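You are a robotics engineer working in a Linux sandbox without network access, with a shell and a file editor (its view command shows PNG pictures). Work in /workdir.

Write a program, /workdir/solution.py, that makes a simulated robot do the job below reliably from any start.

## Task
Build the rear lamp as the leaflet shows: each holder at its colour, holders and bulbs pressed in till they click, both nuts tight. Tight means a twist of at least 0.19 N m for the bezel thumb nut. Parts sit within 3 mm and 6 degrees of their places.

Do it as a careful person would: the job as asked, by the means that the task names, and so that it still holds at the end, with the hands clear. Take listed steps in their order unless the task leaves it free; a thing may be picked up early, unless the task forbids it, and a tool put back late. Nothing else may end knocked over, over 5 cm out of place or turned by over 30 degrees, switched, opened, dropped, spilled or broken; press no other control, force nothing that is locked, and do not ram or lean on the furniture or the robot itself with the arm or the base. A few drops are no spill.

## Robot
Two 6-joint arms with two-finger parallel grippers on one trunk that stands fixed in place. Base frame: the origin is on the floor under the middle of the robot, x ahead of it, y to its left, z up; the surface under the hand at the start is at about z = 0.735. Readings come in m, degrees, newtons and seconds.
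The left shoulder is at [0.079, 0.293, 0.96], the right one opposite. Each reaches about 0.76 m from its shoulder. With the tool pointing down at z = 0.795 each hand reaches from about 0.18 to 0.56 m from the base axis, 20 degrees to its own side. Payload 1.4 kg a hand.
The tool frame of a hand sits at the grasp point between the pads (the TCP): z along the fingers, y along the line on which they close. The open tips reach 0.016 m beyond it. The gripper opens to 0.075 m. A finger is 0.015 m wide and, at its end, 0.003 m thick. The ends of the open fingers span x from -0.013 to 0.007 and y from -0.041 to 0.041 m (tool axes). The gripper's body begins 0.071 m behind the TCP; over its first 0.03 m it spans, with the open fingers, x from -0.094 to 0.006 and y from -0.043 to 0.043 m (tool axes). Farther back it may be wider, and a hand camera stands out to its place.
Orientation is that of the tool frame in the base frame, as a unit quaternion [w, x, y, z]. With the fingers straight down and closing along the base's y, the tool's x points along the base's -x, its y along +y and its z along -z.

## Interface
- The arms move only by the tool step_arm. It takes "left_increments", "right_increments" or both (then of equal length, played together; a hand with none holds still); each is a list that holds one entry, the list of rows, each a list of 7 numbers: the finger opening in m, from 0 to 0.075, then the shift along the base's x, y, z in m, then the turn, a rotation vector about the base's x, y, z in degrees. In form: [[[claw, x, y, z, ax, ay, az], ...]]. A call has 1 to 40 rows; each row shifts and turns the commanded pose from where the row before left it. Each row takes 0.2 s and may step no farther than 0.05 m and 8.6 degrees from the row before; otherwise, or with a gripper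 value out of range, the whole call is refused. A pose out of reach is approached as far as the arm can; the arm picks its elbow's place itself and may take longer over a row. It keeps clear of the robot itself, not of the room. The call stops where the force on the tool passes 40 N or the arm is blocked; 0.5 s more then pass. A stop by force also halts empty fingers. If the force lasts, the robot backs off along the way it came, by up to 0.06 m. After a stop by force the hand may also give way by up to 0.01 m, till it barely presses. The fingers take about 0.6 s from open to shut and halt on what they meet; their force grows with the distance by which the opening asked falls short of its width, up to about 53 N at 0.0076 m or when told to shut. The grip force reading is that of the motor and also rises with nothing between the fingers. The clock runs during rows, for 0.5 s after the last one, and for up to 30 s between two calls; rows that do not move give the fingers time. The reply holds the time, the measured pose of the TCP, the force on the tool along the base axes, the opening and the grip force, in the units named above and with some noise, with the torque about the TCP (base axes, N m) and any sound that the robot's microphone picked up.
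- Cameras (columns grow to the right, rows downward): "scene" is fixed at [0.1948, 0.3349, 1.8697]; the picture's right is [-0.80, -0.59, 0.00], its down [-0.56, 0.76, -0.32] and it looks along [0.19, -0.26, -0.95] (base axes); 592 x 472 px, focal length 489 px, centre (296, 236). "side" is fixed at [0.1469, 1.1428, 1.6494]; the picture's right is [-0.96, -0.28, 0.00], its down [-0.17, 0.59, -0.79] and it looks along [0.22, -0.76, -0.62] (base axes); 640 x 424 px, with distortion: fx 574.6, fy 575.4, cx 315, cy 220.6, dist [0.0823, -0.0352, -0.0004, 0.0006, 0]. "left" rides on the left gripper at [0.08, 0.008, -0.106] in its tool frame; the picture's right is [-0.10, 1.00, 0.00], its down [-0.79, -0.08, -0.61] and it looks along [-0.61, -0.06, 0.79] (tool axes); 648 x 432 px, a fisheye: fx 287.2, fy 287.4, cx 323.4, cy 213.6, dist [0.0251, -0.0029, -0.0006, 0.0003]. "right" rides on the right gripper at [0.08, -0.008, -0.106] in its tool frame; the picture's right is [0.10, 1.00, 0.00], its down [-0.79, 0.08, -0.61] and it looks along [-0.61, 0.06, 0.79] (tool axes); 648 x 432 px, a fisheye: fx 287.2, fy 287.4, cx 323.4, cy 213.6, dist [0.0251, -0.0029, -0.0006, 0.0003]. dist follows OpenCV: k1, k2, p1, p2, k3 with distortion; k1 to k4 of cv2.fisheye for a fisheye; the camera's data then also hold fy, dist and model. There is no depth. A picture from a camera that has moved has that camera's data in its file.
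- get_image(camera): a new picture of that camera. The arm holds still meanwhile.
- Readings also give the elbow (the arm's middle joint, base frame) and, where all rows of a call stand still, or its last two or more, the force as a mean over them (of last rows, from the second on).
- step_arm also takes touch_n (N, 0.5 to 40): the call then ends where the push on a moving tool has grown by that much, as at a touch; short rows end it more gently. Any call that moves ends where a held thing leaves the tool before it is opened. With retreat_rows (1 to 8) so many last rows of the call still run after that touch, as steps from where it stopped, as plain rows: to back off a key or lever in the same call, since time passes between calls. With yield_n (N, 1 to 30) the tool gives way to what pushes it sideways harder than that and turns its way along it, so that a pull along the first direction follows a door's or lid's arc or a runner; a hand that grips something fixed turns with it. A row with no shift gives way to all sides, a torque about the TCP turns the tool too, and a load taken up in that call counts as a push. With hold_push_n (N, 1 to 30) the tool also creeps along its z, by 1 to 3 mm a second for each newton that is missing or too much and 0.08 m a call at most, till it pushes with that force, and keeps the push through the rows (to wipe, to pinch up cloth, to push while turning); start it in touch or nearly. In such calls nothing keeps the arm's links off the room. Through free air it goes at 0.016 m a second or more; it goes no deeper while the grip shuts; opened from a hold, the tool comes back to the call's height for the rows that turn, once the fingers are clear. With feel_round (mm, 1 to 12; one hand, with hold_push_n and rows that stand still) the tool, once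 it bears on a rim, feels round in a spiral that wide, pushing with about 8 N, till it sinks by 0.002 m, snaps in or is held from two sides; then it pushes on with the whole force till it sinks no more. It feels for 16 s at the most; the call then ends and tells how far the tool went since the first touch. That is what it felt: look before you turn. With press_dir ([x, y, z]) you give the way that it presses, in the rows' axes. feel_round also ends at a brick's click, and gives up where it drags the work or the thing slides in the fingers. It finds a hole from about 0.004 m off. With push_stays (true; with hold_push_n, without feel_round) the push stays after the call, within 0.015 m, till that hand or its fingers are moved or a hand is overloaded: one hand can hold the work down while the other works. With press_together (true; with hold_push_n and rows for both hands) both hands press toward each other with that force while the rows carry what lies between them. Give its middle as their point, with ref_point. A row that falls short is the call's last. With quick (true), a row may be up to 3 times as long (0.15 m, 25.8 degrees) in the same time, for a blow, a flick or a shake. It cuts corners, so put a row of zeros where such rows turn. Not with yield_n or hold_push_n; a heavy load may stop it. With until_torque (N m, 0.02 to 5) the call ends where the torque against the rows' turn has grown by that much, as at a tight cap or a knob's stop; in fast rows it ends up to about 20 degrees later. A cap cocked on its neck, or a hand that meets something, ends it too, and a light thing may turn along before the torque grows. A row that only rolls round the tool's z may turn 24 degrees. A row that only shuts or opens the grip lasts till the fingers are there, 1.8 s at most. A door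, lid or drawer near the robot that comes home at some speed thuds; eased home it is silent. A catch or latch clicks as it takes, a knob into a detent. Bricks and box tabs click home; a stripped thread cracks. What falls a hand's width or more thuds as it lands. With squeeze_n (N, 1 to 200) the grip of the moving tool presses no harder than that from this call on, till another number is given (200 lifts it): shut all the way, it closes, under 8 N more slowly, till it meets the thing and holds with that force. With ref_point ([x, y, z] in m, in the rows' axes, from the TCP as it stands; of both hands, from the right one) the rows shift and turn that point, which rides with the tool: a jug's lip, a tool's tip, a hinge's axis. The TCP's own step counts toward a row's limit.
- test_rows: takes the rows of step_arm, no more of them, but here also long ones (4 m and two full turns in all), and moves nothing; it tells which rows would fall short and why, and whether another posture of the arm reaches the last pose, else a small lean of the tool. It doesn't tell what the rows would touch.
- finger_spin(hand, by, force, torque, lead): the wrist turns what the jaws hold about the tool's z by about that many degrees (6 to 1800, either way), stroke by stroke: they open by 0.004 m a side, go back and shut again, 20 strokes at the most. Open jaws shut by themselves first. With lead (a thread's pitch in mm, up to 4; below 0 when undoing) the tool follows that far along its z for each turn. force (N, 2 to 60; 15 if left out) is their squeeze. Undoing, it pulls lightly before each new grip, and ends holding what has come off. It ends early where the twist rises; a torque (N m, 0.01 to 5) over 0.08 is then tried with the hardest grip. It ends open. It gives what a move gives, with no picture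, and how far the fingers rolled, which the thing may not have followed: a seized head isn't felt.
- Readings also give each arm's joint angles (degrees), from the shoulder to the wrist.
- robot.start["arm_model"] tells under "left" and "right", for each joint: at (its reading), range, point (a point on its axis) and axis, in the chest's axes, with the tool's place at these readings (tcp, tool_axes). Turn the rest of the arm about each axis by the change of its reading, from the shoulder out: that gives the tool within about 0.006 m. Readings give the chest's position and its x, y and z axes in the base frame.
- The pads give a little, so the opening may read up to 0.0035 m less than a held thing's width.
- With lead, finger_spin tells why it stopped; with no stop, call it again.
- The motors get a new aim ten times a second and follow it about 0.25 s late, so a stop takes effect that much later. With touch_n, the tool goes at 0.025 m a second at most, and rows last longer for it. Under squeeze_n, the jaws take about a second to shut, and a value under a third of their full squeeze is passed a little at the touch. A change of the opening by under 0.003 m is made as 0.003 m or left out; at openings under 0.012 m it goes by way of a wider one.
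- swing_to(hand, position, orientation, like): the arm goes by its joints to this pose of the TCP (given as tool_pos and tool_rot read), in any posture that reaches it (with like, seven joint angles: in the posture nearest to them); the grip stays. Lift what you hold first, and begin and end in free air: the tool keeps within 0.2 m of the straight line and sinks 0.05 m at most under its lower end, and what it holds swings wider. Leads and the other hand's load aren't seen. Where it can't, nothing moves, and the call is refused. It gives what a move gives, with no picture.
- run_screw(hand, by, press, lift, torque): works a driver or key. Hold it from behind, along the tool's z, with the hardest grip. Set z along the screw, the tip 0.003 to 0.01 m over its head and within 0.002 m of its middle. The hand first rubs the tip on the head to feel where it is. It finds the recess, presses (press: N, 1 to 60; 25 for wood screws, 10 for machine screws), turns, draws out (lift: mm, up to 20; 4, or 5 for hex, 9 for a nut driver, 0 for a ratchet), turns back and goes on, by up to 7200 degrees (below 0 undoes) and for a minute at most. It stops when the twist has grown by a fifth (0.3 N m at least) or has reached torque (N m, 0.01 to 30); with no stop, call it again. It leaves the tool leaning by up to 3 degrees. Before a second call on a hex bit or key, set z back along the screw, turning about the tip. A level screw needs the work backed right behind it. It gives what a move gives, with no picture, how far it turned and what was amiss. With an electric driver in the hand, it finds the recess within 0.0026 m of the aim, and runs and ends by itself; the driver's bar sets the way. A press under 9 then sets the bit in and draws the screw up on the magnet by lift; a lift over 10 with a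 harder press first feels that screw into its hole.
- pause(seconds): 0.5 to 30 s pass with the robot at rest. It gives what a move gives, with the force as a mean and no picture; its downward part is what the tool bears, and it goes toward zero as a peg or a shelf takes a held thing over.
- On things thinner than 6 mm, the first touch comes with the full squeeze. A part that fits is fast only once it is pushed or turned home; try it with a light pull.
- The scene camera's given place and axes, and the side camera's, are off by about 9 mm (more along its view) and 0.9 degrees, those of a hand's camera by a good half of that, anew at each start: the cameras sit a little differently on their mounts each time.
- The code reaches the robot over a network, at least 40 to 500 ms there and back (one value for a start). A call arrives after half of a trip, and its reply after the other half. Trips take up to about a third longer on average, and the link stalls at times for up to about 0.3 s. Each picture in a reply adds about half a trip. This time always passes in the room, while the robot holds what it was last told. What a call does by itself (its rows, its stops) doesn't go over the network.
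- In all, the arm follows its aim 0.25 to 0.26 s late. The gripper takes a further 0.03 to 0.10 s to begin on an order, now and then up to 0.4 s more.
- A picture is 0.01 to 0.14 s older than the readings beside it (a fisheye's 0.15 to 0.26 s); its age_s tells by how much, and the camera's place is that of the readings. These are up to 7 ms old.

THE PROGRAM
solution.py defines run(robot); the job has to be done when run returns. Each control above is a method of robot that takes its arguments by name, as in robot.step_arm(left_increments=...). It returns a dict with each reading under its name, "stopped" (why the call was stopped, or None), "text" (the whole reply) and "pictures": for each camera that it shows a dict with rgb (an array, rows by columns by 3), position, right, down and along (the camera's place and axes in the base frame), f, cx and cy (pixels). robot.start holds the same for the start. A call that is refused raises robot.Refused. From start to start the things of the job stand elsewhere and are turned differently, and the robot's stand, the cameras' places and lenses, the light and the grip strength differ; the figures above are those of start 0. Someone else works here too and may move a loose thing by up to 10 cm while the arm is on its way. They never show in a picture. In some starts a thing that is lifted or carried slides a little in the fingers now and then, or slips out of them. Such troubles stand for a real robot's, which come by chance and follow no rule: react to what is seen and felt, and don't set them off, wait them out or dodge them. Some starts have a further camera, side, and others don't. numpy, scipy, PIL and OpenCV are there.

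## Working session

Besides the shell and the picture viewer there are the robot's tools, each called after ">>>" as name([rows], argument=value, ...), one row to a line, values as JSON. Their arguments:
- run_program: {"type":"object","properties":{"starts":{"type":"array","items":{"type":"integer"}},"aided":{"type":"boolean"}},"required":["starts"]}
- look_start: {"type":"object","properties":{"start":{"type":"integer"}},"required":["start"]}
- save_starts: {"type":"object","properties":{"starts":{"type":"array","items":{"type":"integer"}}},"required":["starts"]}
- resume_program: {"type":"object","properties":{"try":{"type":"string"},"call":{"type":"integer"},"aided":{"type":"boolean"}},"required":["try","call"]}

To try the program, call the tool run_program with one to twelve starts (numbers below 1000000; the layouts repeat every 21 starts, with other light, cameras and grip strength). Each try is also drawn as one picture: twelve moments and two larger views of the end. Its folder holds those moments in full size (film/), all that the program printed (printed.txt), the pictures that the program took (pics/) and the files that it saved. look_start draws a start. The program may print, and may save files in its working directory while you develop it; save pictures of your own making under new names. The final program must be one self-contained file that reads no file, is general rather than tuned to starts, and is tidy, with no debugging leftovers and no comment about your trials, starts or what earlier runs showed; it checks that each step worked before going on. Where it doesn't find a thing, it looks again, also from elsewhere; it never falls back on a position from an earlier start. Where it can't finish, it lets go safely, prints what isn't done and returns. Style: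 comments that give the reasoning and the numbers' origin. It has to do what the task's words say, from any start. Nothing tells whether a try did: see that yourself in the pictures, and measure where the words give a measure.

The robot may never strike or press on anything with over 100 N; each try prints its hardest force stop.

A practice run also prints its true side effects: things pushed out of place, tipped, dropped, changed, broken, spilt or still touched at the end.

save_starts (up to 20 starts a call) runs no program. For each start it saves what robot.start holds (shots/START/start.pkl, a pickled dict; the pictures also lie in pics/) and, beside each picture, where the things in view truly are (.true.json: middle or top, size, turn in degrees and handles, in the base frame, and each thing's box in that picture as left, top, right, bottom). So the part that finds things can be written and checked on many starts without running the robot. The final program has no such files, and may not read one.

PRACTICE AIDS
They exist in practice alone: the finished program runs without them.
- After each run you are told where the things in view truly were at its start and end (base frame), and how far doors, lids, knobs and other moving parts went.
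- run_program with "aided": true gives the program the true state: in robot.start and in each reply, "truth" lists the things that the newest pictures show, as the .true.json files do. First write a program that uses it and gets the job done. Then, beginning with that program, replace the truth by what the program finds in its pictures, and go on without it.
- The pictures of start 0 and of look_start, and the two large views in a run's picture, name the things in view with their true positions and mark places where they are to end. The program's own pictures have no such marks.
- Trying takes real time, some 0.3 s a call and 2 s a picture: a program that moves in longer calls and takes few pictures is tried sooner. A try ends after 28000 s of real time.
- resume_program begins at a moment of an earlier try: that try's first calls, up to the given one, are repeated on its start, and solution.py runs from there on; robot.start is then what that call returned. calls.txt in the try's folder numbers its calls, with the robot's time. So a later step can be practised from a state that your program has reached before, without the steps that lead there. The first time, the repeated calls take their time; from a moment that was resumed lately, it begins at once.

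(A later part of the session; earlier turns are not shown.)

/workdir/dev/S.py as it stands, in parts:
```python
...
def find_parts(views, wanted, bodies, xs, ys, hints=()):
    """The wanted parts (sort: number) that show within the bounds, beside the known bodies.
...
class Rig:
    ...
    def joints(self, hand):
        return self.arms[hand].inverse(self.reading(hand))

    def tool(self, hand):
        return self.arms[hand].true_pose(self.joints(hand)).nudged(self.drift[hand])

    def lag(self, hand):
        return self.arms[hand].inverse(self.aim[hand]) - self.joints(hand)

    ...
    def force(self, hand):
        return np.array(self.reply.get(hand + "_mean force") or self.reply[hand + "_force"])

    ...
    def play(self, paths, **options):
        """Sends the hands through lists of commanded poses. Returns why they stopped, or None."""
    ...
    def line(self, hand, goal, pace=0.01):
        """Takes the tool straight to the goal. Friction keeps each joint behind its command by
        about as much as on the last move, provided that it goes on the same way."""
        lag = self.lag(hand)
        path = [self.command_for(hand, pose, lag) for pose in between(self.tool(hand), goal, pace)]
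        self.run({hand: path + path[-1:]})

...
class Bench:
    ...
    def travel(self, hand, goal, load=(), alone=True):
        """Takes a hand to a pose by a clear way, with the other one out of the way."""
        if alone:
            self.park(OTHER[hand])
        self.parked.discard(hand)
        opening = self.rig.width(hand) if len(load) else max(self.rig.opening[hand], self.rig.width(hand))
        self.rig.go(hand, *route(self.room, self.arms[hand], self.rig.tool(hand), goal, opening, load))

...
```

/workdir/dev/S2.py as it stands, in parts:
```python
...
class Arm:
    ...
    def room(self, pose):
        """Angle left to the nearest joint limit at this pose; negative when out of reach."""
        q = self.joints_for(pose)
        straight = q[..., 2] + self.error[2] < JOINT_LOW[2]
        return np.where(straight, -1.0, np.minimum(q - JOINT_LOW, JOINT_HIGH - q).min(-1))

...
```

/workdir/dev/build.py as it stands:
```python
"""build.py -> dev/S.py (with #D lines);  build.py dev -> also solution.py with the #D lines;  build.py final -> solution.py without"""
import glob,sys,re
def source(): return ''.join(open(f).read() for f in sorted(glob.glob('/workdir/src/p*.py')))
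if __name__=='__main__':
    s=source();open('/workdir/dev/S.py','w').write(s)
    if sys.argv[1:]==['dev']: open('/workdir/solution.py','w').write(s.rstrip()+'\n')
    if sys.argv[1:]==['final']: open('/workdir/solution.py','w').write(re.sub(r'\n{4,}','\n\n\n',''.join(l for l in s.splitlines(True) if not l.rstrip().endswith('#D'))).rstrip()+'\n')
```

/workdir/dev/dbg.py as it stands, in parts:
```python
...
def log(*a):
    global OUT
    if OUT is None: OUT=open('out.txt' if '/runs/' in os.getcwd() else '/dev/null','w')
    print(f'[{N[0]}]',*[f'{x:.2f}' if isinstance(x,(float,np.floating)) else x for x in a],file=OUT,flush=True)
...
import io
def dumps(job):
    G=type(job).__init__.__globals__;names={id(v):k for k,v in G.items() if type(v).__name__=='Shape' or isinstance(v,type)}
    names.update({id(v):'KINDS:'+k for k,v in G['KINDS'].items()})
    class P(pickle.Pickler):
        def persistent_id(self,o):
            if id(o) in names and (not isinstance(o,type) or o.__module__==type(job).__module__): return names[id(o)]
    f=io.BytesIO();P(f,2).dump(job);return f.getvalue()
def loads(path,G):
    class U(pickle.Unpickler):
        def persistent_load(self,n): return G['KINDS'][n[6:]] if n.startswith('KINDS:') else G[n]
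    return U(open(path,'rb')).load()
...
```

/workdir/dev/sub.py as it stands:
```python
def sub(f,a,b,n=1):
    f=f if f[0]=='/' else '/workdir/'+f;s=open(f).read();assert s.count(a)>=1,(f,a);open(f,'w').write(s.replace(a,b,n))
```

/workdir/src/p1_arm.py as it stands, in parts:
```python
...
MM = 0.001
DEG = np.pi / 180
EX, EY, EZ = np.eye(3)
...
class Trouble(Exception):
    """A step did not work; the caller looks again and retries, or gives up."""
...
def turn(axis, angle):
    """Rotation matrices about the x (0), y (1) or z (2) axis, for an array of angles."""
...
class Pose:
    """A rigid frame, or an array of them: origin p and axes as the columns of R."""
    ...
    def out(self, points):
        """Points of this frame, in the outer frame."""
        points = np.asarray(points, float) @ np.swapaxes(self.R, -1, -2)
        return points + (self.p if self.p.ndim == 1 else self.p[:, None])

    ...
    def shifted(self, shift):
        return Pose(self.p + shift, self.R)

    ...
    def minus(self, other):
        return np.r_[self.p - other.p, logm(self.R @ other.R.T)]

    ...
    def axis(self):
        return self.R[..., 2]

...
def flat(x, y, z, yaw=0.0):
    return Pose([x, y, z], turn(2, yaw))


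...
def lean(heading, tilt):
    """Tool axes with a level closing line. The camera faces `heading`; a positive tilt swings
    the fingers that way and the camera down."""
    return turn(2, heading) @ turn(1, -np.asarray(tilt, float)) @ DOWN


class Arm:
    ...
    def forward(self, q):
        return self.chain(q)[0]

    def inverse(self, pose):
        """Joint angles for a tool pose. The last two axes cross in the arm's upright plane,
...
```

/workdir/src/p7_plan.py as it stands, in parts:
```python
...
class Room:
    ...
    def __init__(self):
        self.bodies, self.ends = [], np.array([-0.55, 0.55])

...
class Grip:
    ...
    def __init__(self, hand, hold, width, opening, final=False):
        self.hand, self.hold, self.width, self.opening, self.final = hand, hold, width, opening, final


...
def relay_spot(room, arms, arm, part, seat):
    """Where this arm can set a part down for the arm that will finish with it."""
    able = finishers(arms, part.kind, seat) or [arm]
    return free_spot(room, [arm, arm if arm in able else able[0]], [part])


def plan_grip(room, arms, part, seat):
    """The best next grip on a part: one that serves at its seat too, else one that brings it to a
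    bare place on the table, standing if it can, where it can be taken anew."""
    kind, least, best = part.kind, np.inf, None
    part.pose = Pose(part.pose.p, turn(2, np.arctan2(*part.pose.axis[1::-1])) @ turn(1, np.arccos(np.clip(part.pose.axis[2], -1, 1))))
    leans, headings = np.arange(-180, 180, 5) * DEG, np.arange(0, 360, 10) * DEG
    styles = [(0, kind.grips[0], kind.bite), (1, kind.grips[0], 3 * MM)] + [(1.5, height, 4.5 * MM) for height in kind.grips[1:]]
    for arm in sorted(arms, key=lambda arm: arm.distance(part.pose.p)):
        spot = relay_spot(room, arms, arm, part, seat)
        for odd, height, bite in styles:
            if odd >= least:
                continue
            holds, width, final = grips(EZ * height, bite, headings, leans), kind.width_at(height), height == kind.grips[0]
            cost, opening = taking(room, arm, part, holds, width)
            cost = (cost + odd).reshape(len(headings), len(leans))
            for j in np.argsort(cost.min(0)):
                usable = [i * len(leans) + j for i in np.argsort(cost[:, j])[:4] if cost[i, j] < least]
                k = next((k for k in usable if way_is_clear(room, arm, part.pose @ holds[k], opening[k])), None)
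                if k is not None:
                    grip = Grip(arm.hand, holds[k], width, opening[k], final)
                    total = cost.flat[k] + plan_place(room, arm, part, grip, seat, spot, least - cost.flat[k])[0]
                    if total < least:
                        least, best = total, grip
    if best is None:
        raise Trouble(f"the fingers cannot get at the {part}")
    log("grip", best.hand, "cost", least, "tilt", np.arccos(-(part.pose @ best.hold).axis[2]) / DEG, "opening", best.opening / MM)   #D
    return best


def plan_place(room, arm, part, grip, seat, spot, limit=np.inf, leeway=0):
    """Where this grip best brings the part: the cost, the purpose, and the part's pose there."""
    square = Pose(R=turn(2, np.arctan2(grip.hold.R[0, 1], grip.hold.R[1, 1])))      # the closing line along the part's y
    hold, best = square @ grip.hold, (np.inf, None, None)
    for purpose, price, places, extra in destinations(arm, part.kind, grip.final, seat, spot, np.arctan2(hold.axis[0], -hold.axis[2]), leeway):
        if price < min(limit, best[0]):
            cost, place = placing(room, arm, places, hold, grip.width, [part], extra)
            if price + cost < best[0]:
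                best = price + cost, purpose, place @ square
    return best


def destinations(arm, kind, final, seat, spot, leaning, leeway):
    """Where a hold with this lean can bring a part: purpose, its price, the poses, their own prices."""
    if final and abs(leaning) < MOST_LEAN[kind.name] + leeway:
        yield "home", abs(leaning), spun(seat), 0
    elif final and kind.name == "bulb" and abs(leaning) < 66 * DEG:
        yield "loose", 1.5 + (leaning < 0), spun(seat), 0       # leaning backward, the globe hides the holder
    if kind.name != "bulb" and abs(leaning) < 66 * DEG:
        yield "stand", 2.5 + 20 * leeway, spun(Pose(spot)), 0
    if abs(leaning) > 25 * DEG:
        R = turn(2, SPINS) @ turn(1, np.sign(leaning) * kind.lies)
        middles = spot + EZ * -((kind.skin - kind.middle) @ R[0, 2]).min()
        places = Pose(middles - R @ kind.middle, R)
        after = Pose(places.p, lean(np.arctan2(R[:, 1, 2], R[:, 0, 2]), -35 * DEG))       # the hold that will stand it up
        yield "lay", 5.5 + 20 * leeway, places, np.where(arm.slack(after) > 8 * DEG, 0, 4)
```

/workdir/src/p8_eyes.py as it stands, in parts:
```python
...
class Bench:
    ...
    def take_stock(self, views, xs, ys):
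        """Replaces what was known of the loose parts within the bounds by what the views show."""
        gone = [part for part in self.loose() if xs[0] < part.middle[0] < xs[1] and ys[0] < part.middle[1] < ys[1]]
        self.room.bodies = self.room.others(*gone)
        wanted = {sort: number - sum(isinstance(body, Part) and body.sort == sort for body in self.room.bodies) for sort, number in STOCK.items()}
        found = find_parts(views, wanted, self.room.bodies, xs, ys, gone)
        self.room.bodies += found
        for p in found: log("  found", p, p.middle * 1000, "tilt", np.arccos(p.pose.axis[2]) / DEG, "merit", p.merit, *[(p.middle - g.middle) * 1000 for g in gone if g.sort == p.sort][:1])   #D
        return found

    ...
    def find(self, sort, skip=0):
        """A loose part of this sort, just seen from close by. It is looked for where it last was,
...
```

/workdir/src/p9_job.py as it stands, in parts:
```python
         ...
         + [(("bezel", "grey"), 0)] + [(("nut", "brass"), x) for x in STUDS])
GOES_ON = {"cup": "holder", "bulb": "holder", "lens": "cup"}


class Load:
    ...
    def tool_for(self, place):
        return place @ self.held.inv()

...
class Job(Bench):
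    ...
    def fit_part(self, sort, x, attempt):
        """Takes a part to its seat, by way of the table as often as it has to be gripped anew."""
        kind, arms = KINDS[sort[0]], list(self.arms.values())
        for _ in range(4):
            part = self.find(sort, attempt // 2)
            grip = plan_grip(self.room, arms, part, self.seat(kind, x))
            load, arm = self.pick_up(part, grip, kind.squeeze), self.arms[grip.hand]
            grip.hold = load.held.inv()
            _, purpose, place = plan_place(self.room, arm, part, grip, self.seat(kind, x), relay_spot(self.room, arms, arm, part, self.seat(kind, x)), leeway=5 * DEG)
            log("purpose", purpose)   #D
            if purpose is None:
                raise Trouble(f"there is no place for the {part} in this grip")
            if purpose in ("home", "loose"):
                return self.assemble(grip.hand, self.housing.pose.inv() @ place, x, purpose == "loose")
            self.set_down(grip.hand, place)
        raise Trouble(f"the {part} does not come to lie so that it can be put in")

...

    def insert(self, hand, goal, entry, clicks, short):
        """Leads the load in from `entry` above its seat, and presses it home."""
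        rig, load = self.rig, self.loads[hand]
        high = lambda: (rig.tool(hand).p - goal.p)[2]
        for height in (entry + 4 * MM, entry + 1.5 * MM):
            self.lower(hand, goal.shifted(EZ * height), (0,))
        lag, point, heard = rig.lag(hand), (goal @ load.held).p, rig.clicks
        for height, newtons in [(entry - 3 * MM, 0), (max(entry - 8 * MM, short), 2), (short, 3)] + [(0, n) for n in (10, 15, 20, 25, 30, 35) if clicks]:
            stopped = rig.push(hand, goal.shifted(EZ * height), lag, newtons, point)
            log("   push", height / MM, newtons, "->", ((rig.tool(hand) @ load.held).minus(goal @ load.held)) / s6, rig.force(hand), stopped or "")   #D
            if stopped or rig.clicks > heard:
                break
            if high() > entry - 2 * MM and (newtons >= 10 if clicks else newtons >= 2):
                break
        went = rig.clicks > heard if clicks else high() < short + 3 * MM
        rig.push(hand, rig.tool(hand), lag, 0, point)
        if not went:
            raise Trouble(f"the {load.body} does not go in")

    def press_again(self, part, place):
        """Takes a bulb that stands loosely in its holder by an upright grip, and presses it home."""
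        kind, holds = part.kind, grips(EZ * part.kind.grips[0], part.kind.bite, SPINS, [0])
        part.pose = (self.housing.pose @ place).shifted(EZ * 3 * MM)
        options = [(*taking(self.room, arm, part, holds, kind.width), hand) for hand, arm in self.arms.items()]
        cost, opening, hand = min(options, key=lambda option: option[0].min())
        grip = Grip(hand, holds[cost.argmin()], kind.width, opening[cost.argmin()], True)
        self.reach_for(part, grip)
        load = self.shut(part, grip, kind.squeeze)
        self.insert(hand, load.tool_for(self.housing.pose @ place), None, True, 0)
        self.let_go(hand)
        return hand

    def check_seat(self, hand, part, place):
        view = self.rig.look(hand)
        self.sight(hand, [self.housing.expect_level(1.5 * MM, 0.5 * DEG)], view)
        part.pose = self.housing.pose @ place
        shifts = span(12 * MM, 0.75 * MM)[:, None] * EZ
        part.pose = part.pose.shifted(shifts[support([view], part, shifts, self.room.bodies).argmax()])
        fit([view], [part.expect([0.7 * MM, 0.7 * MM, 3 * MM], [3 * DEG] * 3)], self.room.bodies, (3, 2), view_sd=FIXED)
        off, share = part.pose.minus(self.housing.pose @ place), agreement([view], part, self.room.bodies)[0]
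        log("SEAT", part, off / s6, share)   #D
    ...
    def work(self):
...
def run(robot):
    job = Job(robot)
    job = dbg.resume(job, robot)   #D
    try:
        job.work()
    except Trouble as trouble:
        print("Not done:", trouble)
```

```bash
cd /workdir/runs/014_start0 && cut -c1-260 out.txt | head -150
```

```text
[9] left mount 0.96 [ 0.61 -1.21  0.61 -0.08 -0.6   0.73]
[16] aim lost left [-0.34  1.45 -3.07  2.37 -0.11  0.08]
[37] right mount 0.95 [ 1.83 -5.47 -8.7  -0.49 -0.45 -0.37]
[58] ends [-0.67  0.7 ] [(array([437.89,  15.02, 735.05]), -90), (array([566.34,  -1.76, 758.99]), -83), (array([476.56, 379.34, 734.99]), -90), (array([ 473.59, -349.53,  734.97]), -90), (array([659.34, -15.76, 735.  ]), -95), (array([566.34,  -1.76, 735.  ])
[130] aim lost left [ 0.02  1.93 -3.24  1.07 -0.81  0.02]
[157] survey 69 [0.63 0.83 0.5  0.1  0.09 0.13] [0.82, 0.78, 0.67, 0.86]
[157]   found amber lens [520.6  419.16 762.84] tilt 0.62 merit 0.83
[157]   found clear lens [554.44 233.98 759.91] tilt 12.79 merit 0.77
[157]   found red lens [545.04 513.14 762.52] tilt 0.50 merit 0.72
[157]   found red lens [682.26 313.78 755.01] tilt 0.61 merit 0.67
[157]   found grey cup [432.46 342.8  756.89] tilt 0.31 merit 0.86
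[157]   found grey cup [447.9  243.06 756.63] tilt 0.09 merit 0.81
[157]   found grey cup [432.91 418.29 756.69] tilt 0.20 merit 0.81
[157]   found grey cup [458.71 543.99 752.76] tilt 12.94 merit 0.66
[157]   found white holder [ 421.28 -311.95  759.53] tilt 0.88 merit 0.89
[157]   found blue holder [ 412.75 -555.62  746.66] tilt 91.14 merit 0.81
[157]   found red holder [ 357.26 -410.93  746.91] tilt 90.31 merit 0.80
[157]   found orange holder [ 406.43 -184.32  746.11] tilt 93.76 merit 0.59
[157]   found brass nut [ 655.39 -280.25  742.29] tilt 1.67 merit 0.89
[157]   found brass nut [ 526.62 -360.54  751.71] tilt 0.69 merit 0.79
[157]   found amber bulb [ 473.   -312.07  767.88] tilt 2.69 merit 0.68
[157]   found clear bulb [ 509.92 -447.85  755.38] tilt 72.64 merit 0.51
[157]   found clear bulb [ 507.44 -239.54  752.46] tilt 83.55 merit 0.47
[157]   found clear bulb [813.04 183.42 749.89] tilt 85.03 merit 0.41
[157] checkpoint surveyed
[157] home [0.3  0.   0.73] [40.72 40.72 42.88 50.72 50.72 52.47 60.72 60.72 62.19 30.72 30.72 33.53 70.72 70.72 71.98]
[159]    lowered 42 [-1.18 -0.35 -2.94 -0.08  0.13 -0.27] lag [ 0.39 -0.29  1.21 -0.71  0.24 -0.1 ]
[160] sight 0.73 322 drift [ 0.16 -0.05  0.36  0.1  -0.05  0.02] moved in tool [ 0.38  0.09 -0.36  0.15 -0.13 -0.06]
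[161]    lowered 22 [ 0.34 -0.48 -0.42  0.09 -0.07 -0.13] lag [ 0.48 -0.39  1.3  -0.62  0.13 -0.06]
[162] sight 0.66 295 drift [-0.14 -0.3  -0.2   0.07 -0.09 -0.02] moved in tool [ 0.06  1.36 -0.46  0.01  0.02 -0.21]
[165]    lowered 0 [-0.36  0.41 -0.91  0.07  0.24 -0.03] lag [ 0.26 -0.72  1.84 -1.26  0.21  0.25]
[167]    lowered 42 [ 0.47  1.72  1.08  0.07 -0.44 -0.19] lag [ 0.38  0.83 -0.51  0.04  0.12 -0.23]
[168] sight 0.82 277 drift [ 0.17 -0.16 -0.05  0.03  0.05 -0.02] moved in tool [ 1.11 -0.21  0.28 -0.02 -0.1  -0.03]
[169]    lowered 22 [ 0.92  1.43 -0.03 -0.07  0.06 -0.28] lag [ 0.22  0.54  0.01 -0.24  0.16  0.21]
[170] sight 0.76 274 drift [-0.04 -0.1   0.12  0.06  0.04  0.  ] moved in tool [-0.28  0.31  0.41  0.07 -0.05  0.08]
[173]    lowered 0 [-1.99 -0.6   0.44 -0.08  0.18  0.08] lag [ 0.    0.44 -0.4  -0.11  0.06  0.18]
[175] shut 17.50 of 18.00 53.10 [-0.23 -1.08 -1.33  0.14  0.09  0.25]
[177] shut 17.50 of 18.00 52.40 [-1.41 -0.12  0.83  0.23  0.04  0.08]
[178] carry [array([ -5.29,  -0.5 , -15.84]), array([ -2.47,  -0.95, -14.77])] [0.0175, 0.0175]
[179] carry [array([-0.16, -1.17, -7.75]), array([ 0.91,  0.5 , -5.78])] [0.0175, 0.0175]
[180] carry [array([-0.17, -1.23, -4.  ]), array([ 0.86, -0.66, -2.21])] [0.0175, 0.0175]
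[181] carry [array([ 0.37, -1.76,  0.16]), array([-0.26, -0.49, -0.04])] [0.0175, 0.0175]
[199] housing [300.17  -4.01 735.  ] -90.61 (np.float64(0.9334318409140122), 2469) [[ 0.33  0.74  0.55 -0.03  0.04  0.13]
 [ 1.41  0.24 -0.23 -0.03 -0.06  0.02]
 [ 0.15  1.15 -0.12  0.13  0.08 -0.08]
 [ 0.05 -2.73  0.28 -0.04  0.19 -0.08]
 [-0.52  0.18 -0.27  0.01 -0.08  0.06]
 [-1.45  0.02  0.71  0.17  0.08  0.07]]
[199] checkpoint 0 ('holder', 'orange') -102 t=393.7
[207]   found orange holder [ 407.05 -185.43  745.07] tilt 90.18 merit 0.77 [ 0.61 -1.11 -1.04]
[207] grip right cost 9.04 tilt 20.00 opening 26.80
[209]    lowered 42 [-1.11  0.81  0.59  0.11 -0.09 -0.03] lag [ 0.02  0.7  -0.36  0.15 -0.01 -0.11]
[210] sight 0.74 97 drift [-0.1   0.11 -0.03  0.    0.    0.02] moved in tool [-0.18 -0.18  0.19 -0.05  0.21  0.36]
[211]    lowered 22 [-0.6   0.56  0.31  0.07 -0.11 -0.05] lag [-0.08  0.89 -0.58  0.28 -0.03  0.04]
[212] sight 0.69 97 drift [-0.1  -0.06 -0.37 -0.01  0.03  0.  ] moved in tool [-0.18  0.63 -0.48  0.02 -0.5   0.21]
[215]    lowered 0 [ 1.39  0.38 -1.89  0.08 -0.3  -0.1 ] lag [-0.18  0.13  0.21  0.03  0.19  0.34]
[217] shut 22.00 of 22.80 53.00 [ 1.2  -0.12 -1.6  -0.14 -0.33 -0.11]
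[219] in hand 0.68 [-0.36  0.16  0.28  0.    1.23  0.08]
[219] purpose lay
[221] in hand 0.77 [-0.78  0.04  0.62  0.    0.65  0.14]
[224]    lowered -1 [-0.54 -0.03 -0.2   0.09  0.13  0.03] lag [-0.19  0.22  0.46 -0.71  0.46  0.19]
[234]   found orange holder [ 308.75 -477.64  745.12] tilt 88.74 merit 0.82 [-0.8   2.27 -0.03]
[234] grip right cost 5.53 tilt 1.26 opening 33.80
[236]    lowered 42 [-0.96 -0.41 -0.31 -0.05  0.06 -0.26] lag [ 0.21  0.31  0.54 -0.73 -0.05 -0.16]
[237] sight 0.72 97 drift [ 0.02  0.13 -0.01  0.01 -0.   -0.01] moved in tool [-0.35  0.51  0.09  0.03 -0.11 -0.13]
[238]    lowered 22 [-0.58  1.1  -1.33  0.07  0.14  0.08] lag [ 0.11  0.17  0.34 -0.53 -0.01 -0.13]
[239] sight 0.69 98 drift [-0.21 -0.08 -0.37  0.    0.   -0.  ] moved in tool [ 1.18  0.16 -0.42  0.06 -0.07 -0.21]
[242]    lowered 0 [-0.58  0.02  0.56 -0.    0.01 -0.15] lag [ 0.32  0.14  0.22 -0.23  0.07  0.  ]
[244] shut 21.70 of 22.80 52.90 [-0.1   0.23 -0.39 -0.17 -0.18 -0.15]
[246] in hand 0.76 [ 0.26  0.05  0.57  0.   -0.29 -0.05]
[246] purpose lay
[248] in hand 0.75 [ 0.29  0.17  0.61  0.   -0.15 -0.3 ]
[251]    lowered -1 [-1.16 -0.41 -0.11 -0.07  0.08 -0.11] lag [ 0.01  0.35  0.29 -0.65  0.09 -0.07]
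[261]   found orange holder [ 308.96 -479.77  744.5 ] tilt 89.82 merit 0.84 [ 0.04  0.54 -0.75]
[261] grip right cost 5.75 tilt 0.18 opening 33.80
[263]    lowered 42 [-0.49 -0.05  0.42  0.11  0.18 -0.1 ] lag [ 0.13  0.19  0.73 -1.1  -0.09 -0.29]
[264] sight 0.71 97 drift [-0.06 -0.04  0.03 -0.02  0.02 -0.  ] moved in tool [ 0.22  0.17 -0.1  -0.    0.64 -0.17]
[265]    lowered 22 [-0.16 -0.2   0.07 -0.5   0.03 -0.13] lag [-0.03  0.48  0.37 -0.7   0.3  -0.01]
[266] sight 0.72 98 drift [ 0.05  0.15 -0.21 -0.    0.    0.  ] moved in tool [-0.61  0.29 -0.45 -0.03  0.09  0.02]
[269]    lowered 0 [-1.13  0.91 -0.54  0.36  0.05  0.33] lag [-0.04  0.07  0.53 -0.81  0.15  0.03]
[271] shut 21.70 of 22.80 53.00 [-0.75  0.81 -0.57  0.3  -0.09  0.33]
[273] in hand 0.76 [-0.45  0.22 -0.11  0.   -0.05 -0.62]
[273] purpose lay
[275] in hand 0.68 [-0.55  0.19 -0.07  0.   -0.26 -0.49]
[278]    lowered -1 [-1.09  1.26  0.14  0.19  0.21  0.11] lag [ 0.15  0.19  0.3  -0.67 -0.03  0.04]
[288]   found orange holder [ 309.52 -479.51  744.99] tilt 89.92 merit 0.84 [ 0.52 -0.89 -0.49]
[288] grip right cost 5.56 tilt 0.08 opening 33.80
[290]    lowered 42 [ 0.53 -0.37  2.66 -0.2  -0.15 -0.18] lag [-0.24  0.69  0.35 -0.87 -0.21  0.24]
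[291] sight 0.75 98 drift [ 0.09  0.2  -0.11  0.    0.    0.01] moved in tool [-0.55  0.36 -0.91  0.04  0.22  0.35]
[292]    lowered 22 [-0.99 -1.48 -0.93 -0.28  0.12  0.08] lag [-0.07  0.59  0.28 -0.59  0.09 -0.01]
[293] sight 0.73 97 drift [ 0.06  0.2  -0.   -0.01  0.01 -0.02] moved in tool [-0.18  0.18 -0.08  0.    0.33 -0.68]
[296]    lowered 0 [ 0.52  1.13 -0.12  0.02 -0.2   0.09] lag [ 0.01  0.4   0.22 -0.49 -0.18  0.04]
[298] shut 21.70 of 22.80 52.80 [-0.04  1.14 -0.9   0.08 -0.06  0.09]
[300] in hand 0.79 [ 0.48 -0.01  0.31 -0.   -0.12  0.28]
[300] purpose lay
[302] in hand 0.78 [ 0.4   0.04  0.42 -0.   -0.09  0.16]
[305]    lowered -1 [ 0.02  0.18  0.36 -0.06 -0.01  0.07] lag [ 0.18  0.41  0.33 -0.8  -0.21 -0.06]
[307] TROUBLE the orange holder does not come to lie so that it can be put in
[316]   found orange holder [ 309.58 -477.41  745.2 ] tilt 88.36 merit 0.82 [-0.55  2.32 -0.52]
[316] grip right cost 5.52 tilt 1.64 opening 33.80
[318]    lowered 42 [-0.45 -0.1  -2.33  0.25  0.47 -0.3 ] lag [ 0.14  0.5   0.25 -1.19 -0.12 -0.29]
[319] sight 0.78 97 drift [-0.26  0.04  0.27  0.    0.01 -0.02] moved in tool [ 0.36  0.7   0.21 -0.04 -0.28 -0.57]
[320]    lowered 22 [ 2.74 -2.42  0.8  -0.15 -0.37 -0.61] lag [ 0.19  0.36  0.69 -1.09 -0.26  0.27]
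[321] sight 0.72 97 drift [-0.06 -0.02 -0.1   0.01 -0.01  0.  ] moved in tool [ 0.17 -0.1  -0.53  0.04 -0.35  0.1 ]
[324]    lowered 0 [-0.17 -0.37 -0.31 -0.1   0.05  0.14] lag [ 0.18  0.44  0.6  -0.95  0.06 -0.04]
[326] shut 21.70 of 22.80 53.40 [-0.35 -0.07 -0.89  0.01  0.09  0.14]
[328] in hand 0.72 [-0.54  0.03  0.06  0.   -0.09  0.08]
[328] purpose lay
[330] in hand 0.74 [-0.48  0.1  -0.22  0.   -0.35 -0.01]
[333]    lowered -1 [ 0.42  1.03 -0.2   0.05 -0.09 -0.07] lag [-0.12  0.58  0.31 -0.81  0.13  0.02]
[343]   found orange holder [ 306.75 -475.22  744.44] tilt 88.28 merit 0.82 [-3.78  3.63 -0.69]
[343] grip right cost 5.77 tilt 1.72 opening 33.80
[345]    lowered 42 [-0.18 -1.42 -0.09 -0.22 -0.3   0.09] lag [ 0.1   0.65  0.33 -0.63 -0.26 -0.43]
[346] sight 0.75 97 drift [ 0.06  0.34 -0.12  0.01 -0.   -0.01] moved in tool [-1.17  0.53 -0.04 -0.   -0.03 -0.21]
[347]    lowered 22 [-1.5   1.34 -0.91  0.03  0.31 -0.31] lag [ 0.    0.72 -0.04 -0.57 -0.07 -0.02]
[348] sight 0.73 98 drift [-0.04 -0.01 -0.14  0.01 -0.01 -0.02] moved in tool [ 0.51 -0.02 -0.2   0.04 -0.33 -0.4 ]
[351]    lowered 0 [ 2.36 -1.82  2.03 -0.35 -0.33  0.06] lag [ 0.19  0.7   0.43 -1.2  -0.15 -0.13]
[353] shut 21.70 of 22.80 52.80 [ 2.55 -2.21  1.7  -0.45 -0.38  0.06]
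[355] in hand 0.72 [ 0.29  0.02 -0.29 -0.01 -1.11  0.64]
[355] purpose lay
[357] in hand 0.76 [ 0.28  0.08 -0.3  -0.01 -1.11  0.48]
[360]    lowered -1 [ 1.03 -0.51  1.58  0.09 -0.11 -0.01] lag [ 0.34  0.86  0.38 -1.25 -0.28 -0.52]
[370]   found orange holder [ 314.3  -479.56  745.06] tilt 88.94 merit 0.84 [ 3.14  0.82 -1.86]
[370] grip right cost 5.55 tilt 1.06 opening 33.80
[372]    lowered 42 [ 0.    0.05 -0.69  0.05  0.13 -0.62] lag [-0.05  0.47  0.34 -0.96 -0.29 -0.09]
[373] sight 0.77 97 drift [ 0.03 -0.12  0.43 -0.02  0.01  0.01] moved in tool [ 0.39  0.8   0.02 -0.05  0.42  0.2 ]
[374]    lowered 22 [ 0.59 -2.06 -0.32 -0.51  0.17 -0.2 ] lag [-0.11  0.37  0.54 -0.81  0.21  0.17]
[375] sight 0.69 97 drift [-0.09  0.07 -0.8   0.02 -0.01  0.01] moved in tool [-0.16  0.87 -0.84 -0.04 -0.33  0.31]
[378]    lowered 0 [ 0.63  0.23  0.95 -0.03 -0.15  0.  ] lag [ 0.14  0.98  0.08 -0.98 -0.15 -0.34]
[380] shut 21.70 of 22.80 53.10 [ 0.16  0.13  0.47  0.08 -0.11 -0.1 ]
[382] in hand 0.74 [ 0.03  0.04  0.51  0.   -0.26 -0.09]
[382] purpose lay
[384] in hand 0.73 [ 0.1   0.01  0.36 -0.   -0.31  0.06]
[387]    lowered -1 [ 0.09 -0.76  0.96 -0.15 -0.04  0.1 ] lag [ 0.06  0.66  0.06 -0.76 -0.23 -0.12]
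[397]   found orange holder [ 308.17 -478.35  745.18] tilt 88.86 merit 0.85 [-2.04  2.34 -1.13]
[397] grip right cost 5.52 tilt 1.14 opening 33.80
[399]    lowered 42 [-1.02 -0.25 -0.32 -0.19  0.27 -0.31] lag [ 0.02  0.43  0.66 -1.14  0.02 -0.27]
[400] sight 0.75 97 drift [-0.03  0.11  0.2  -0.01  0.02 -0.01] moved in tool [-0.04  0.4   0.11 -0.08  0.44 -0.28]
[401]    lowered 22 [-0.47 -0.95 -0.33 -0.32  0.34 -0.2 ] lag [-0.04  0.4   0.73 -1.18  0.49  0.  ]
[402] sight 0.68 97 drift [-0.06 -0.06 -0.56  0.   -0.   -0.  ] moved in tool [-0.01 -0.07 -0.84  0.02 -0.09 -0.1 ]
[405]    lowered 0 [ 0.28 -0.07  0.1  -0.14  0.1   0.11] lag [-0.06  0.63  0.43 -1.07  0.06 -0.06]
[407] shut 21.70 of 22.80 53.60 [-0.48  0.33 -0.05  0.03  0.28  0.11]
[409] in hand 0.73 [-0.08  0.13  0.48  0.   -0.8  -0.23]
[409] purpose lay
[411] in hand 0.75 [-0.07  0.06  0.49  0.   -0.83 -0.09]
[414]    lowered -1 [-0.04  0.16 -0.25  0.16  0.16  0.04] lag [ 0.12  0.62  0.56 -1.56 -0.33 -0.29]
[416] TROUBLE the orange holder does not come to lie so that it can be put in
[425]   found orange holder [ 309.8  -479.26  744.66] tilt 89.86 merit 0.82 [-0.24  0.45 -0.44]
[425] grip right cost 5.68 tilt 0.14 opening 33.80
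[427]    lowered 42 [-0.7   0.73 -1.09 -0.07  0.1  -0.26] lag [ 0.04  0.68  0.5  -1.08 -0.25 -0.39]
```

```bash
cd /workdir/dev && cat >> dbg.py <<'EOF'
def experiment(job,G):
    if job.rig.robot.start['t']>1 and os.path.exists('/workdir/tmp/exp.py'):
        G['job']=job;exec(open('/workdir/tmp/exp.py').read(),G);return True
EOF
python3 - <<'EOF'
from sub import sub
sub('src/p9_job.py','''    try:
        job.work()''','''    if dbg.experiment(job, globals()): return   #D
    try:
        job.work()''')
EOF
cat > ../tmp/exp.py <<'EOF'
g=job.rig;h='right';a=g.arms[h]
T=Pose([0.33,-0.12,0.86],lean(30*DEG,0))
job.travel(h,T)
def show(tag): log(tag,'lag',g.lag(h)/DEG,'q',(g.joints(h)-q0)/DEG)
# single-joint staircases
for j,st in ((0,0.1),(1,0.1),(2,0.1),(3,0.2),(5,0.2)):
    q0=g.joints(h);qa=a.inverse(g.aim[h]);out=[];oth=[]
    for k in list(range(1,15))+list(range(13,-3,-1)):
        q=qa.copy();q[j]+=k*st*DEG;g.play({h:[a.forward(q)]*2});d=(g.joints(h)-q0)/DEG;out.append(d[j]);d[j]=0;oth.append(np.abs(d).max())
    log('joint',j,'step',st,np.array(out),'others',max(oth))
# descents
for pace,step in ((4,7),(1,7),(0.5,3),(8,8)):
    job.travel(h,T.shifted(EZ*0.03));g.line(h,T.shifted(EZ*0.01));q0=g.joints(h);L=[];E=[]
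    for k in range(1,9):
        G=T.shifted(EZ*(0.01-k*step*MM));g.line(h,G,pace*MM);L.append(g.lag(h)/DEG);E.append(g.tool(h).minus(G)[:3]/MM)
    log('pace',pace,'step',step,'lag mean',np.mean(L,0),'sd',np.std(L,0),'err sd',np.std(E,0))
EOF
echo /workdir/runs/014_start0/ck/199.pkl > ../tmp/resume; python3 build.py dev; sed -n '197,202p' ../runs/014_start0/calls.txt | cut -c1-150
```

```text
197 391.0 s get_image
198 393.7 s step_arm
199 393.8 s get_image
200 399.9 s step_arm
201 400.1 s get_image
202 403.9 s step_arm
```

>>> resume_program(try="014_start0", call=199)

```text
start 0: the program ran to its end; ended at 637 s after 191 calls; force stops 0; side effects: none; picture: runs/015_start0/film.png
truly, at the start (base frame, m): rear lamp housing middle [0.45, 0.015, 0.771], turned -90.0 degrees; reflector cup middle [0.471, 0.544, 0.754], turned 21.0 degrees; amber lens middle [0.534, 0.418, 0.763], turned -180.0 degrees; reflector cup middle [0.446, 0.418, 0.757], turned -180.0 degrees; red lens middle [0.691, 0.311, 0.754], turned -146.0 degrees; reflector cup middle [0.446, 0.342, 0.757], turned -180.0 degrees; red lens middle [0.557, 0.512, 0.763], turned 13.0 degrees; reflector cup middle [0.461, 0.243, 0.757], turned 167.0 degrees; clear lens middle [0.566, 0.234, 0.76], turned -2.0 degrees; lamp bezel middle [0.578, -0.002, 0.761], turned -83.0 degrees; orange bulb holder middle [0.418, -0.185, 0.746], turned 106.0 degrees; amber flasher bulb middle [0.485, -0.312, 0.768], turned 0.0 degrees; red bulb holder middle [0.369, -0.411, 0.747], turned 31.0 degrees; clear signal bulb middle [0.522, -0.447, 0.754], turned -36.0 degrees; blue bulb holder middle [0.423, -0.556, 0.747], turned 107.0 degrees; clear signal bulb middle [0.459, -0.383, 0.768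], turned 142.0 degrees
truly, at the end (base frame, m): rear lamp housing middle [0.312, -0.003, 0.771], turned -91.0 degrees; reflector cup middle [0.471, 0.544, 0.754], turned 21.0 degrees; amber lens middle [0.534, 0.418, 0.763], turned -180.0 degrees; reflector cup middle [0.446, 0.418, 0.757], turned -180.0 degrees; red lens middle [0.691, 0.311, 0.754], turned -146.0 degrees; reflector cup middle [0.446, 0.342, 0.757], turned -180.0 degrees; red lens middle [0.557, 0.512, 0.763], turned 13.0 degrees; reflector cup middle [0.461, 0.243, 0.757], turned 167.0 degrees; clear lens middle [0.566, 0.234, 0.76], turned -2.0 degrees; lamp bezel middle [0.578, -0.002, 0.761], turned -83.0 degrees; orange bulb holder middle [0.418, -0.185, 0.746], turned 106.0 degrees; amber flasher bulb middle [0.485, -0.312, 0.768], turned 0.0 degrees; red bulb holder middle [0.369, -0.411, 0.747], turned 31.0 degrees; clear signal bulb middle [0.522, -0.447, 0.754], turned -36.0 degrees; blue bulb holder middle [0.423, -0.556, 0.747], turned 107.0 degrees; clear signal bulb middle [0.459, -0.383, 0.768], turned 142.0 degrees
```

```bash
cd /workdir/runs/015_start0 && cut -c1-330 out.txt
```

```text
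[230] joint 0 step 0.10 [ 0.04  0.07  0.09  0.16  0.33  0.35  0.67  0.67  0.71  0.71  0.76  0.79  0.79  1.06  1.02  0.97  0.92  0.85  0.97  0.76  0.77  0.6   0.43  0.44  0.33  0.31  0.12  0.12 -0.01 -0.13] others 0.67
[260] joint 1 step 0.10 [-0.02  0.03  0.16  0.2   0.24  0.31  0.37  0.49  0.5   0.71  0.75  0.75  0.94  0.94  1.06  1.08  0.99  0.99  1.04  1.06  1.11  0.9   0.97  0.97  0.93  0.67  0.65  0.72  0.53  0.53] others 0.60
[290] joint 2 step 0.10 [-0.1  -0.1   0.28  0.58  0.5   0.5   0.82  0.81  0.81  1.02  1.14  1.58  1.67  1.55  1.58  1.51  1.51  1.3   1.15  1.15  0.84  0.86  0.66  0.42  0.43  0.43  0.43  0.45  0.44  0.2 ] others 0.60
[320] joint 3 step 0.20 [ 0.   -0.02 -0.02  0.67  0.67  0.53  0.93  0.91  1.24  1.9   1.75  2.28  2.3   2.49  2.48  2.55  2.21  2.18  1.89  1.89  1.63  1.47  1.31  0.88  0.43  0.57  0.32  0.32 -0.16 -0.36] others 0.40
[350] joint 5 step 0.20 [0.01 0.01 0.38 0.38 0.56 0.97 0.94 1.17 1.33 1.54 1.84 2.06 2.2  2.6  2.64 2.58 2.29 2.32 2.07 1.83 1.83 1.74 1.34 1.09 1.02 1.02 0.73 0.51 0.16 0.03] others 0.22
[360] pace 4 step 7 lag mean [ 0.1   0.27  0.22 -0.19  0.16  0.05] sd [0.05 0.12 0.21 0.21 0.12 0.13] err sd [0.83 0.54 1.32]
[370] pace 1 step 7 lag mean [ 0.    0.32  0.37 -0.43  0.07  0.15] sd [0.08 0.17 0.31 0.34 0.08 0.11] err sd [0.49 0.61 0.6 ]
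[380] pace 0.50 step 3 lag mean [ 0.   -0.05  0.29 -0.25  0.05  0.04] sd [0.06 0.12 0.22 0.19 0.08 0.11] err sd [1.25 1.16 1.22]
[390] pace 8 step 8 lag mean [ 0.21 -0.1   0.62 -0.53  0.01  0.14] sd [0.03 0.18 0.26 0.22 0.04 0.08] err sd [0.86 0.51 0.42]
```

```bash
cd /workdir/runs/014_start0 && ls pics | head -8; ls pics | wc -l; du -sh . ..; df -h /workdir | tail -1; cat pics/$(ls pics | grep json | sed -n 6p) | head -c 600
```

```text
000_left.json
000_left.png
000_right.json
000_right.png
000_scene.json
000_scene.png
000_side.json
000_side.png
562
122M	.
1.3G	..
/dev/vda        252G  4.2G   77G   6% /
{"position": [0.2577, 0.1276, 0.9887], "right": [0.751, 0.6579, -0.0564], "down": [0.6502, -0.722, 0.2366], "along": [0.1149, -0.2143, -0.97], "f": 287.2, "cx": 323.4, "cy": 213.6, "fy": 287.4, "dist": [0.0251, -0.0029, -0.0006, 0.0003], "model": "fisheye", "age_s": 0.186}
```

```bash
cd /workdir/dev && rm ../tmp/exp.py && cat >> dbg.py <<'EOF'
def stock(views,bodies,wanted,xs,ys,hints,G):
    if '/runs/' not in os.getcwd(): return
    os.makedirs('stock',exist_ok=True);C=[v.cache for v in views]
    for v in views: v.cache={}
    open(f'stock/{N[0]}.pkl','wb').write(dumps((views,wanted,bodies,xs,ys,hints),G))
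    for v,c in zip(views,C): v.cache=c
EOF
python3 - <<'EOF'
from sub import sub
sub('dev/dbg.py','''def dumps(job):
    G=type(job).__init__.__globals__;''','''def dumps(job,G=None):
    G=G or type(job).__init__.__globals__;''')
sub('dev/dbg.py',"o.__module__==type(job).__module__)","o.__module__==G['Pose'].__module__)")
sub('src/p8_eyes.py','''        found = find_parts(''','''        dbg.stock(views, self.room.bodies, wanted, xs, ys, gone, globals())   #D
        found = find_parts(''')
sub('src/p7_plan.py','''        yield "lay", 5.5 + 20 * leeway,''','''        yield "lay", lay_price + 20 * leeway,''')
sub('src/p7_plan.py','def destinations(arm, kind, final, seat, spot, leaning, leeway):','def destinations(arm, kind, final, seat, spot, leaning, lay_price, leeway):')
sub('src/p7_plan.py','-hold.axis[2]), leeway):','-hold.axis[2]), lay_price, leeway):')
sub('src/p7_plan.py','def plan_place(room, arm, part, grip, seat, spot, limit=np.inf, leeway=0):','def plan_place(room, arm, part, grip, seat, spot, lay_price, limit=np.inf, leeway=0):')
sub('src/p7_plan.py','seat, spot, least - cost.flat[k])','seat, spot, lay_price, least - cost.flat[k])')
sub('src/p7_plan.py','def plan_grip(room, arms, part, seat):','def plan_grip(room, arms, part, seat, lay_price):')
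sub('src/p9_job.py','''        for _ in range(4):
            part = self.find(sort, attempt // 2)
            grip = plan_grip(self.room, arms, part, self.seat(kind, x))''','''        for lay_price in (7, 15, 30, 60):          # laying it down again and again would lead nowhere
            part = self.find(sort, attempt // 2)
            seat = self.seat(kind, x)
            grip = plan_grip(self.room, arms, part, seat, lay_price)''')
sub('src/p9_job.py','''grip, self.seat(kind, x), relay_spot(self.room, arms, arm, part, self.seat(kind, x)), leeway=5 * DEG)''','''grip, seat, relay_spot(self.room, arms, arm, part, seat), lay_price, leeway=5 * DEG)''')
sub('src/p9_job.py','''        self.insert(hand, load.tool_for(self.housing.pose @ place), None, True, 0)''','''        self.insert(hand, load.tool_for(self.housing.pose @ place), 0, True, 0)''')
s=open('../src/p9_job.py').read()
a=s.index('    def insert(');b=s.index('    def press_again(')
s=s[:a]+'''    def insert(self, hand, goal, entry, clicks, short):
        """Leads the load in from `entry` above its seat, and presses it home."""
        rig, load = self.rig, self.loads[hand]
        high = lambda: (rig.tool(hand).p - goal.p)[2]
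        point, heard, lag = (goal @ load.held).p, rig.clicks, rig.lag(hand)

        def push(target, newtons):
            stopped = rig.push(hand, target, lag, newtons, point)
            log("   push", (target.p - goal.p) / MM, newtons, "->", ((rig.tool(hand) @ load.held).minus(goal @ load.held)) / s6, rig.force(hand), stopped or "")   #D
            return stopped

        for offset in SEEK if entry else ():
            target = goal.shifted(offset)
            self.hover(hand, target, entry + 2.5 * MM)
            lag = rig.lag(hand)
            push(target.shifted(EZ * (entry - 2 * MM)), 0)
            push(target.shifted(EZ * max(entry - 7 * MM, short)), 9 if load.body.kind.name == "holder" else 2)
            if high() < entry - 3 * MM:
                break
            push(target.shifted(EZ * (entry + 6 * MM)), 0)
        else:
            if entry:
                raise Trouble(f"the {load.body} does not go in")
        goal = goal.shifted((rig.tool(hand).p - goal.p) * [1, 1, 0])
        for newtons in (3, 10, 15, 20, 25, 30, 35) if clicks else (3, 5):
            if rig.clicks > heard or push(goal.shifted(EZ * short), newtons) or not clicks and high() < short + 1.5 * MM:
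                break
        went = rig.clicks > heard if clicks else high() < short + 3.5 * MM
        push(rig.tool(hand), 0)
        if not went:
            raise Trouble(f"the {load.body} does not go home")

    def hover(self, hand, goal, height):
        """Each move ends about 0.7 mm off by chance, so it is repeated till it has come out well."""
        for above in (2, 1, 0.5, 0, 0):
            self.rig.line(hand, goal.shifted(EZ * (height + above * MM)), 3 * MM)
            off = self.rig.tool(hand).p - goal.p - EZ * height
            if np.linalg.norm(off[:2]) < 0.7 * MM and off[2] < 2 * MM:
                break
        log("   hover", above, off / MM)   #D

'''+s[b:]
s=s.replace('''GOES_ON = {"cup": "holder", "bulb": "holder", "lens": "cup"}
''','''# Where a hole is tried: the pictures give it within about a millimetre, and it takes from as far.
SEEK = np.concatenate([turn(2, 2 * np.pi * (np.arange(n) + r) / n)[..., 0] * r * MM for r, n in ((0, 2), (1.3, 4), (2.5, 6))])
''')
open('../src/p9_job.py','w').write(s)
EOF
python3 build.py dev
```

```text
(no output)
```

>>> resume_program(try="014_start0", call=199)

```text
start 0: the program ran to its end; ended at 2553 s after 1183 calls; force stops 0; side effects: none; picture: runs/016_start0/film.png
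truly, at the start (base frame, m): rear lamp housing middle [0.45, 0.015, 0.771], turned -90.0 degrees; reflector cup middle [0.471, 0.544, 0.754], turned 21.0 degrees; amber lens middle [0.534, 0.418, 0.763], turned -180.0 degrees; reflector cup middle [0.446, 0.418, 0.757], turned -180.0 degrees; red lens middle [0.691, 0.311, 0.754], turned -146.0 degrees; reflector cup middle [0.446, 0.342, 0.757], turned -180.0 degrees; red lens middle [0.557, 0.512, 0.763], turned 13.0 degrees; reflector cup middle [0.461, 0.243, 0.757], turned 167.0 degrees; clear lens middle [0.566, 0.234, 0.76], turned -2.0 degrees; lamp bezel middle [0.578, -0.002, 0.761], turned -83.0 degrees; orange bulb holder middle [0.418, -0.185, 0.746], turned 106.0 degrees; amber flasher bulb middle [0.485, -0.312, 0.768], turned 0.0 degrees; red bulb holder middle [0.369, -0.411, 0.747], turned 31.0 degrees; clear signal bulb middle [0.522, -0.447, 0.754], turned -36.0 degrees; blue bulb holder middle [0.423, -0.556, 0.747], turned 107.0 degrees; clear signal bulb middle [0.459, -0.383, 0.768], turned 142.0 degrees
truly, at the end (base frame, m): rear lamp housing middle [0.313, -0.003, 0.771], turned -91.0 degrees; reflector cup middle [0.311, -0.106, 0.768], turned 172.0 degrees; amber lens middle [0.534, 0.418, 0.763], turned -180.0 degrees; reflector cup middle [0.312, -0.037, 0.768], turned 72.0 degrees; red lens middle [0.691, 0.311, 0.754], turned -146.0 degrees; reflector cup middle [0.312, 0.031, 0.768], turned -31.0 degrees; red lens middle [0.557, 0.512, 0.763], turned 13.0 degrees; reflector cup middle [0.313, 0.099, 0.768], turned -81.0 degrees; clear lens middle [0.566, 0.234, 0.76], turned -2.0 degrees; lamp bezel middle [0.578, -0.002, 0.761], turned -83.0 degrees; orange bulb holder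 middle [0.314, 0.099, 0.76], turned 161.0 degrees; amber flasher bulb middle [0.314, 0.099, 0.784], turned -61.0 degrees; red bulb holder middle [0.313, 0.031, 0.76], turned 106.0 degrees; clear signal bulb middle [0.522, -0.447, 0.755], turned -36.0 degrees; blue bulb holder middle [0.312, -0.037, 0.76], turned 10.0 degrees; clear signal bulb middle [0.459, -0.383, 0.768], turned 142.0 degrees
Not done: no amber bulb is to be found
```

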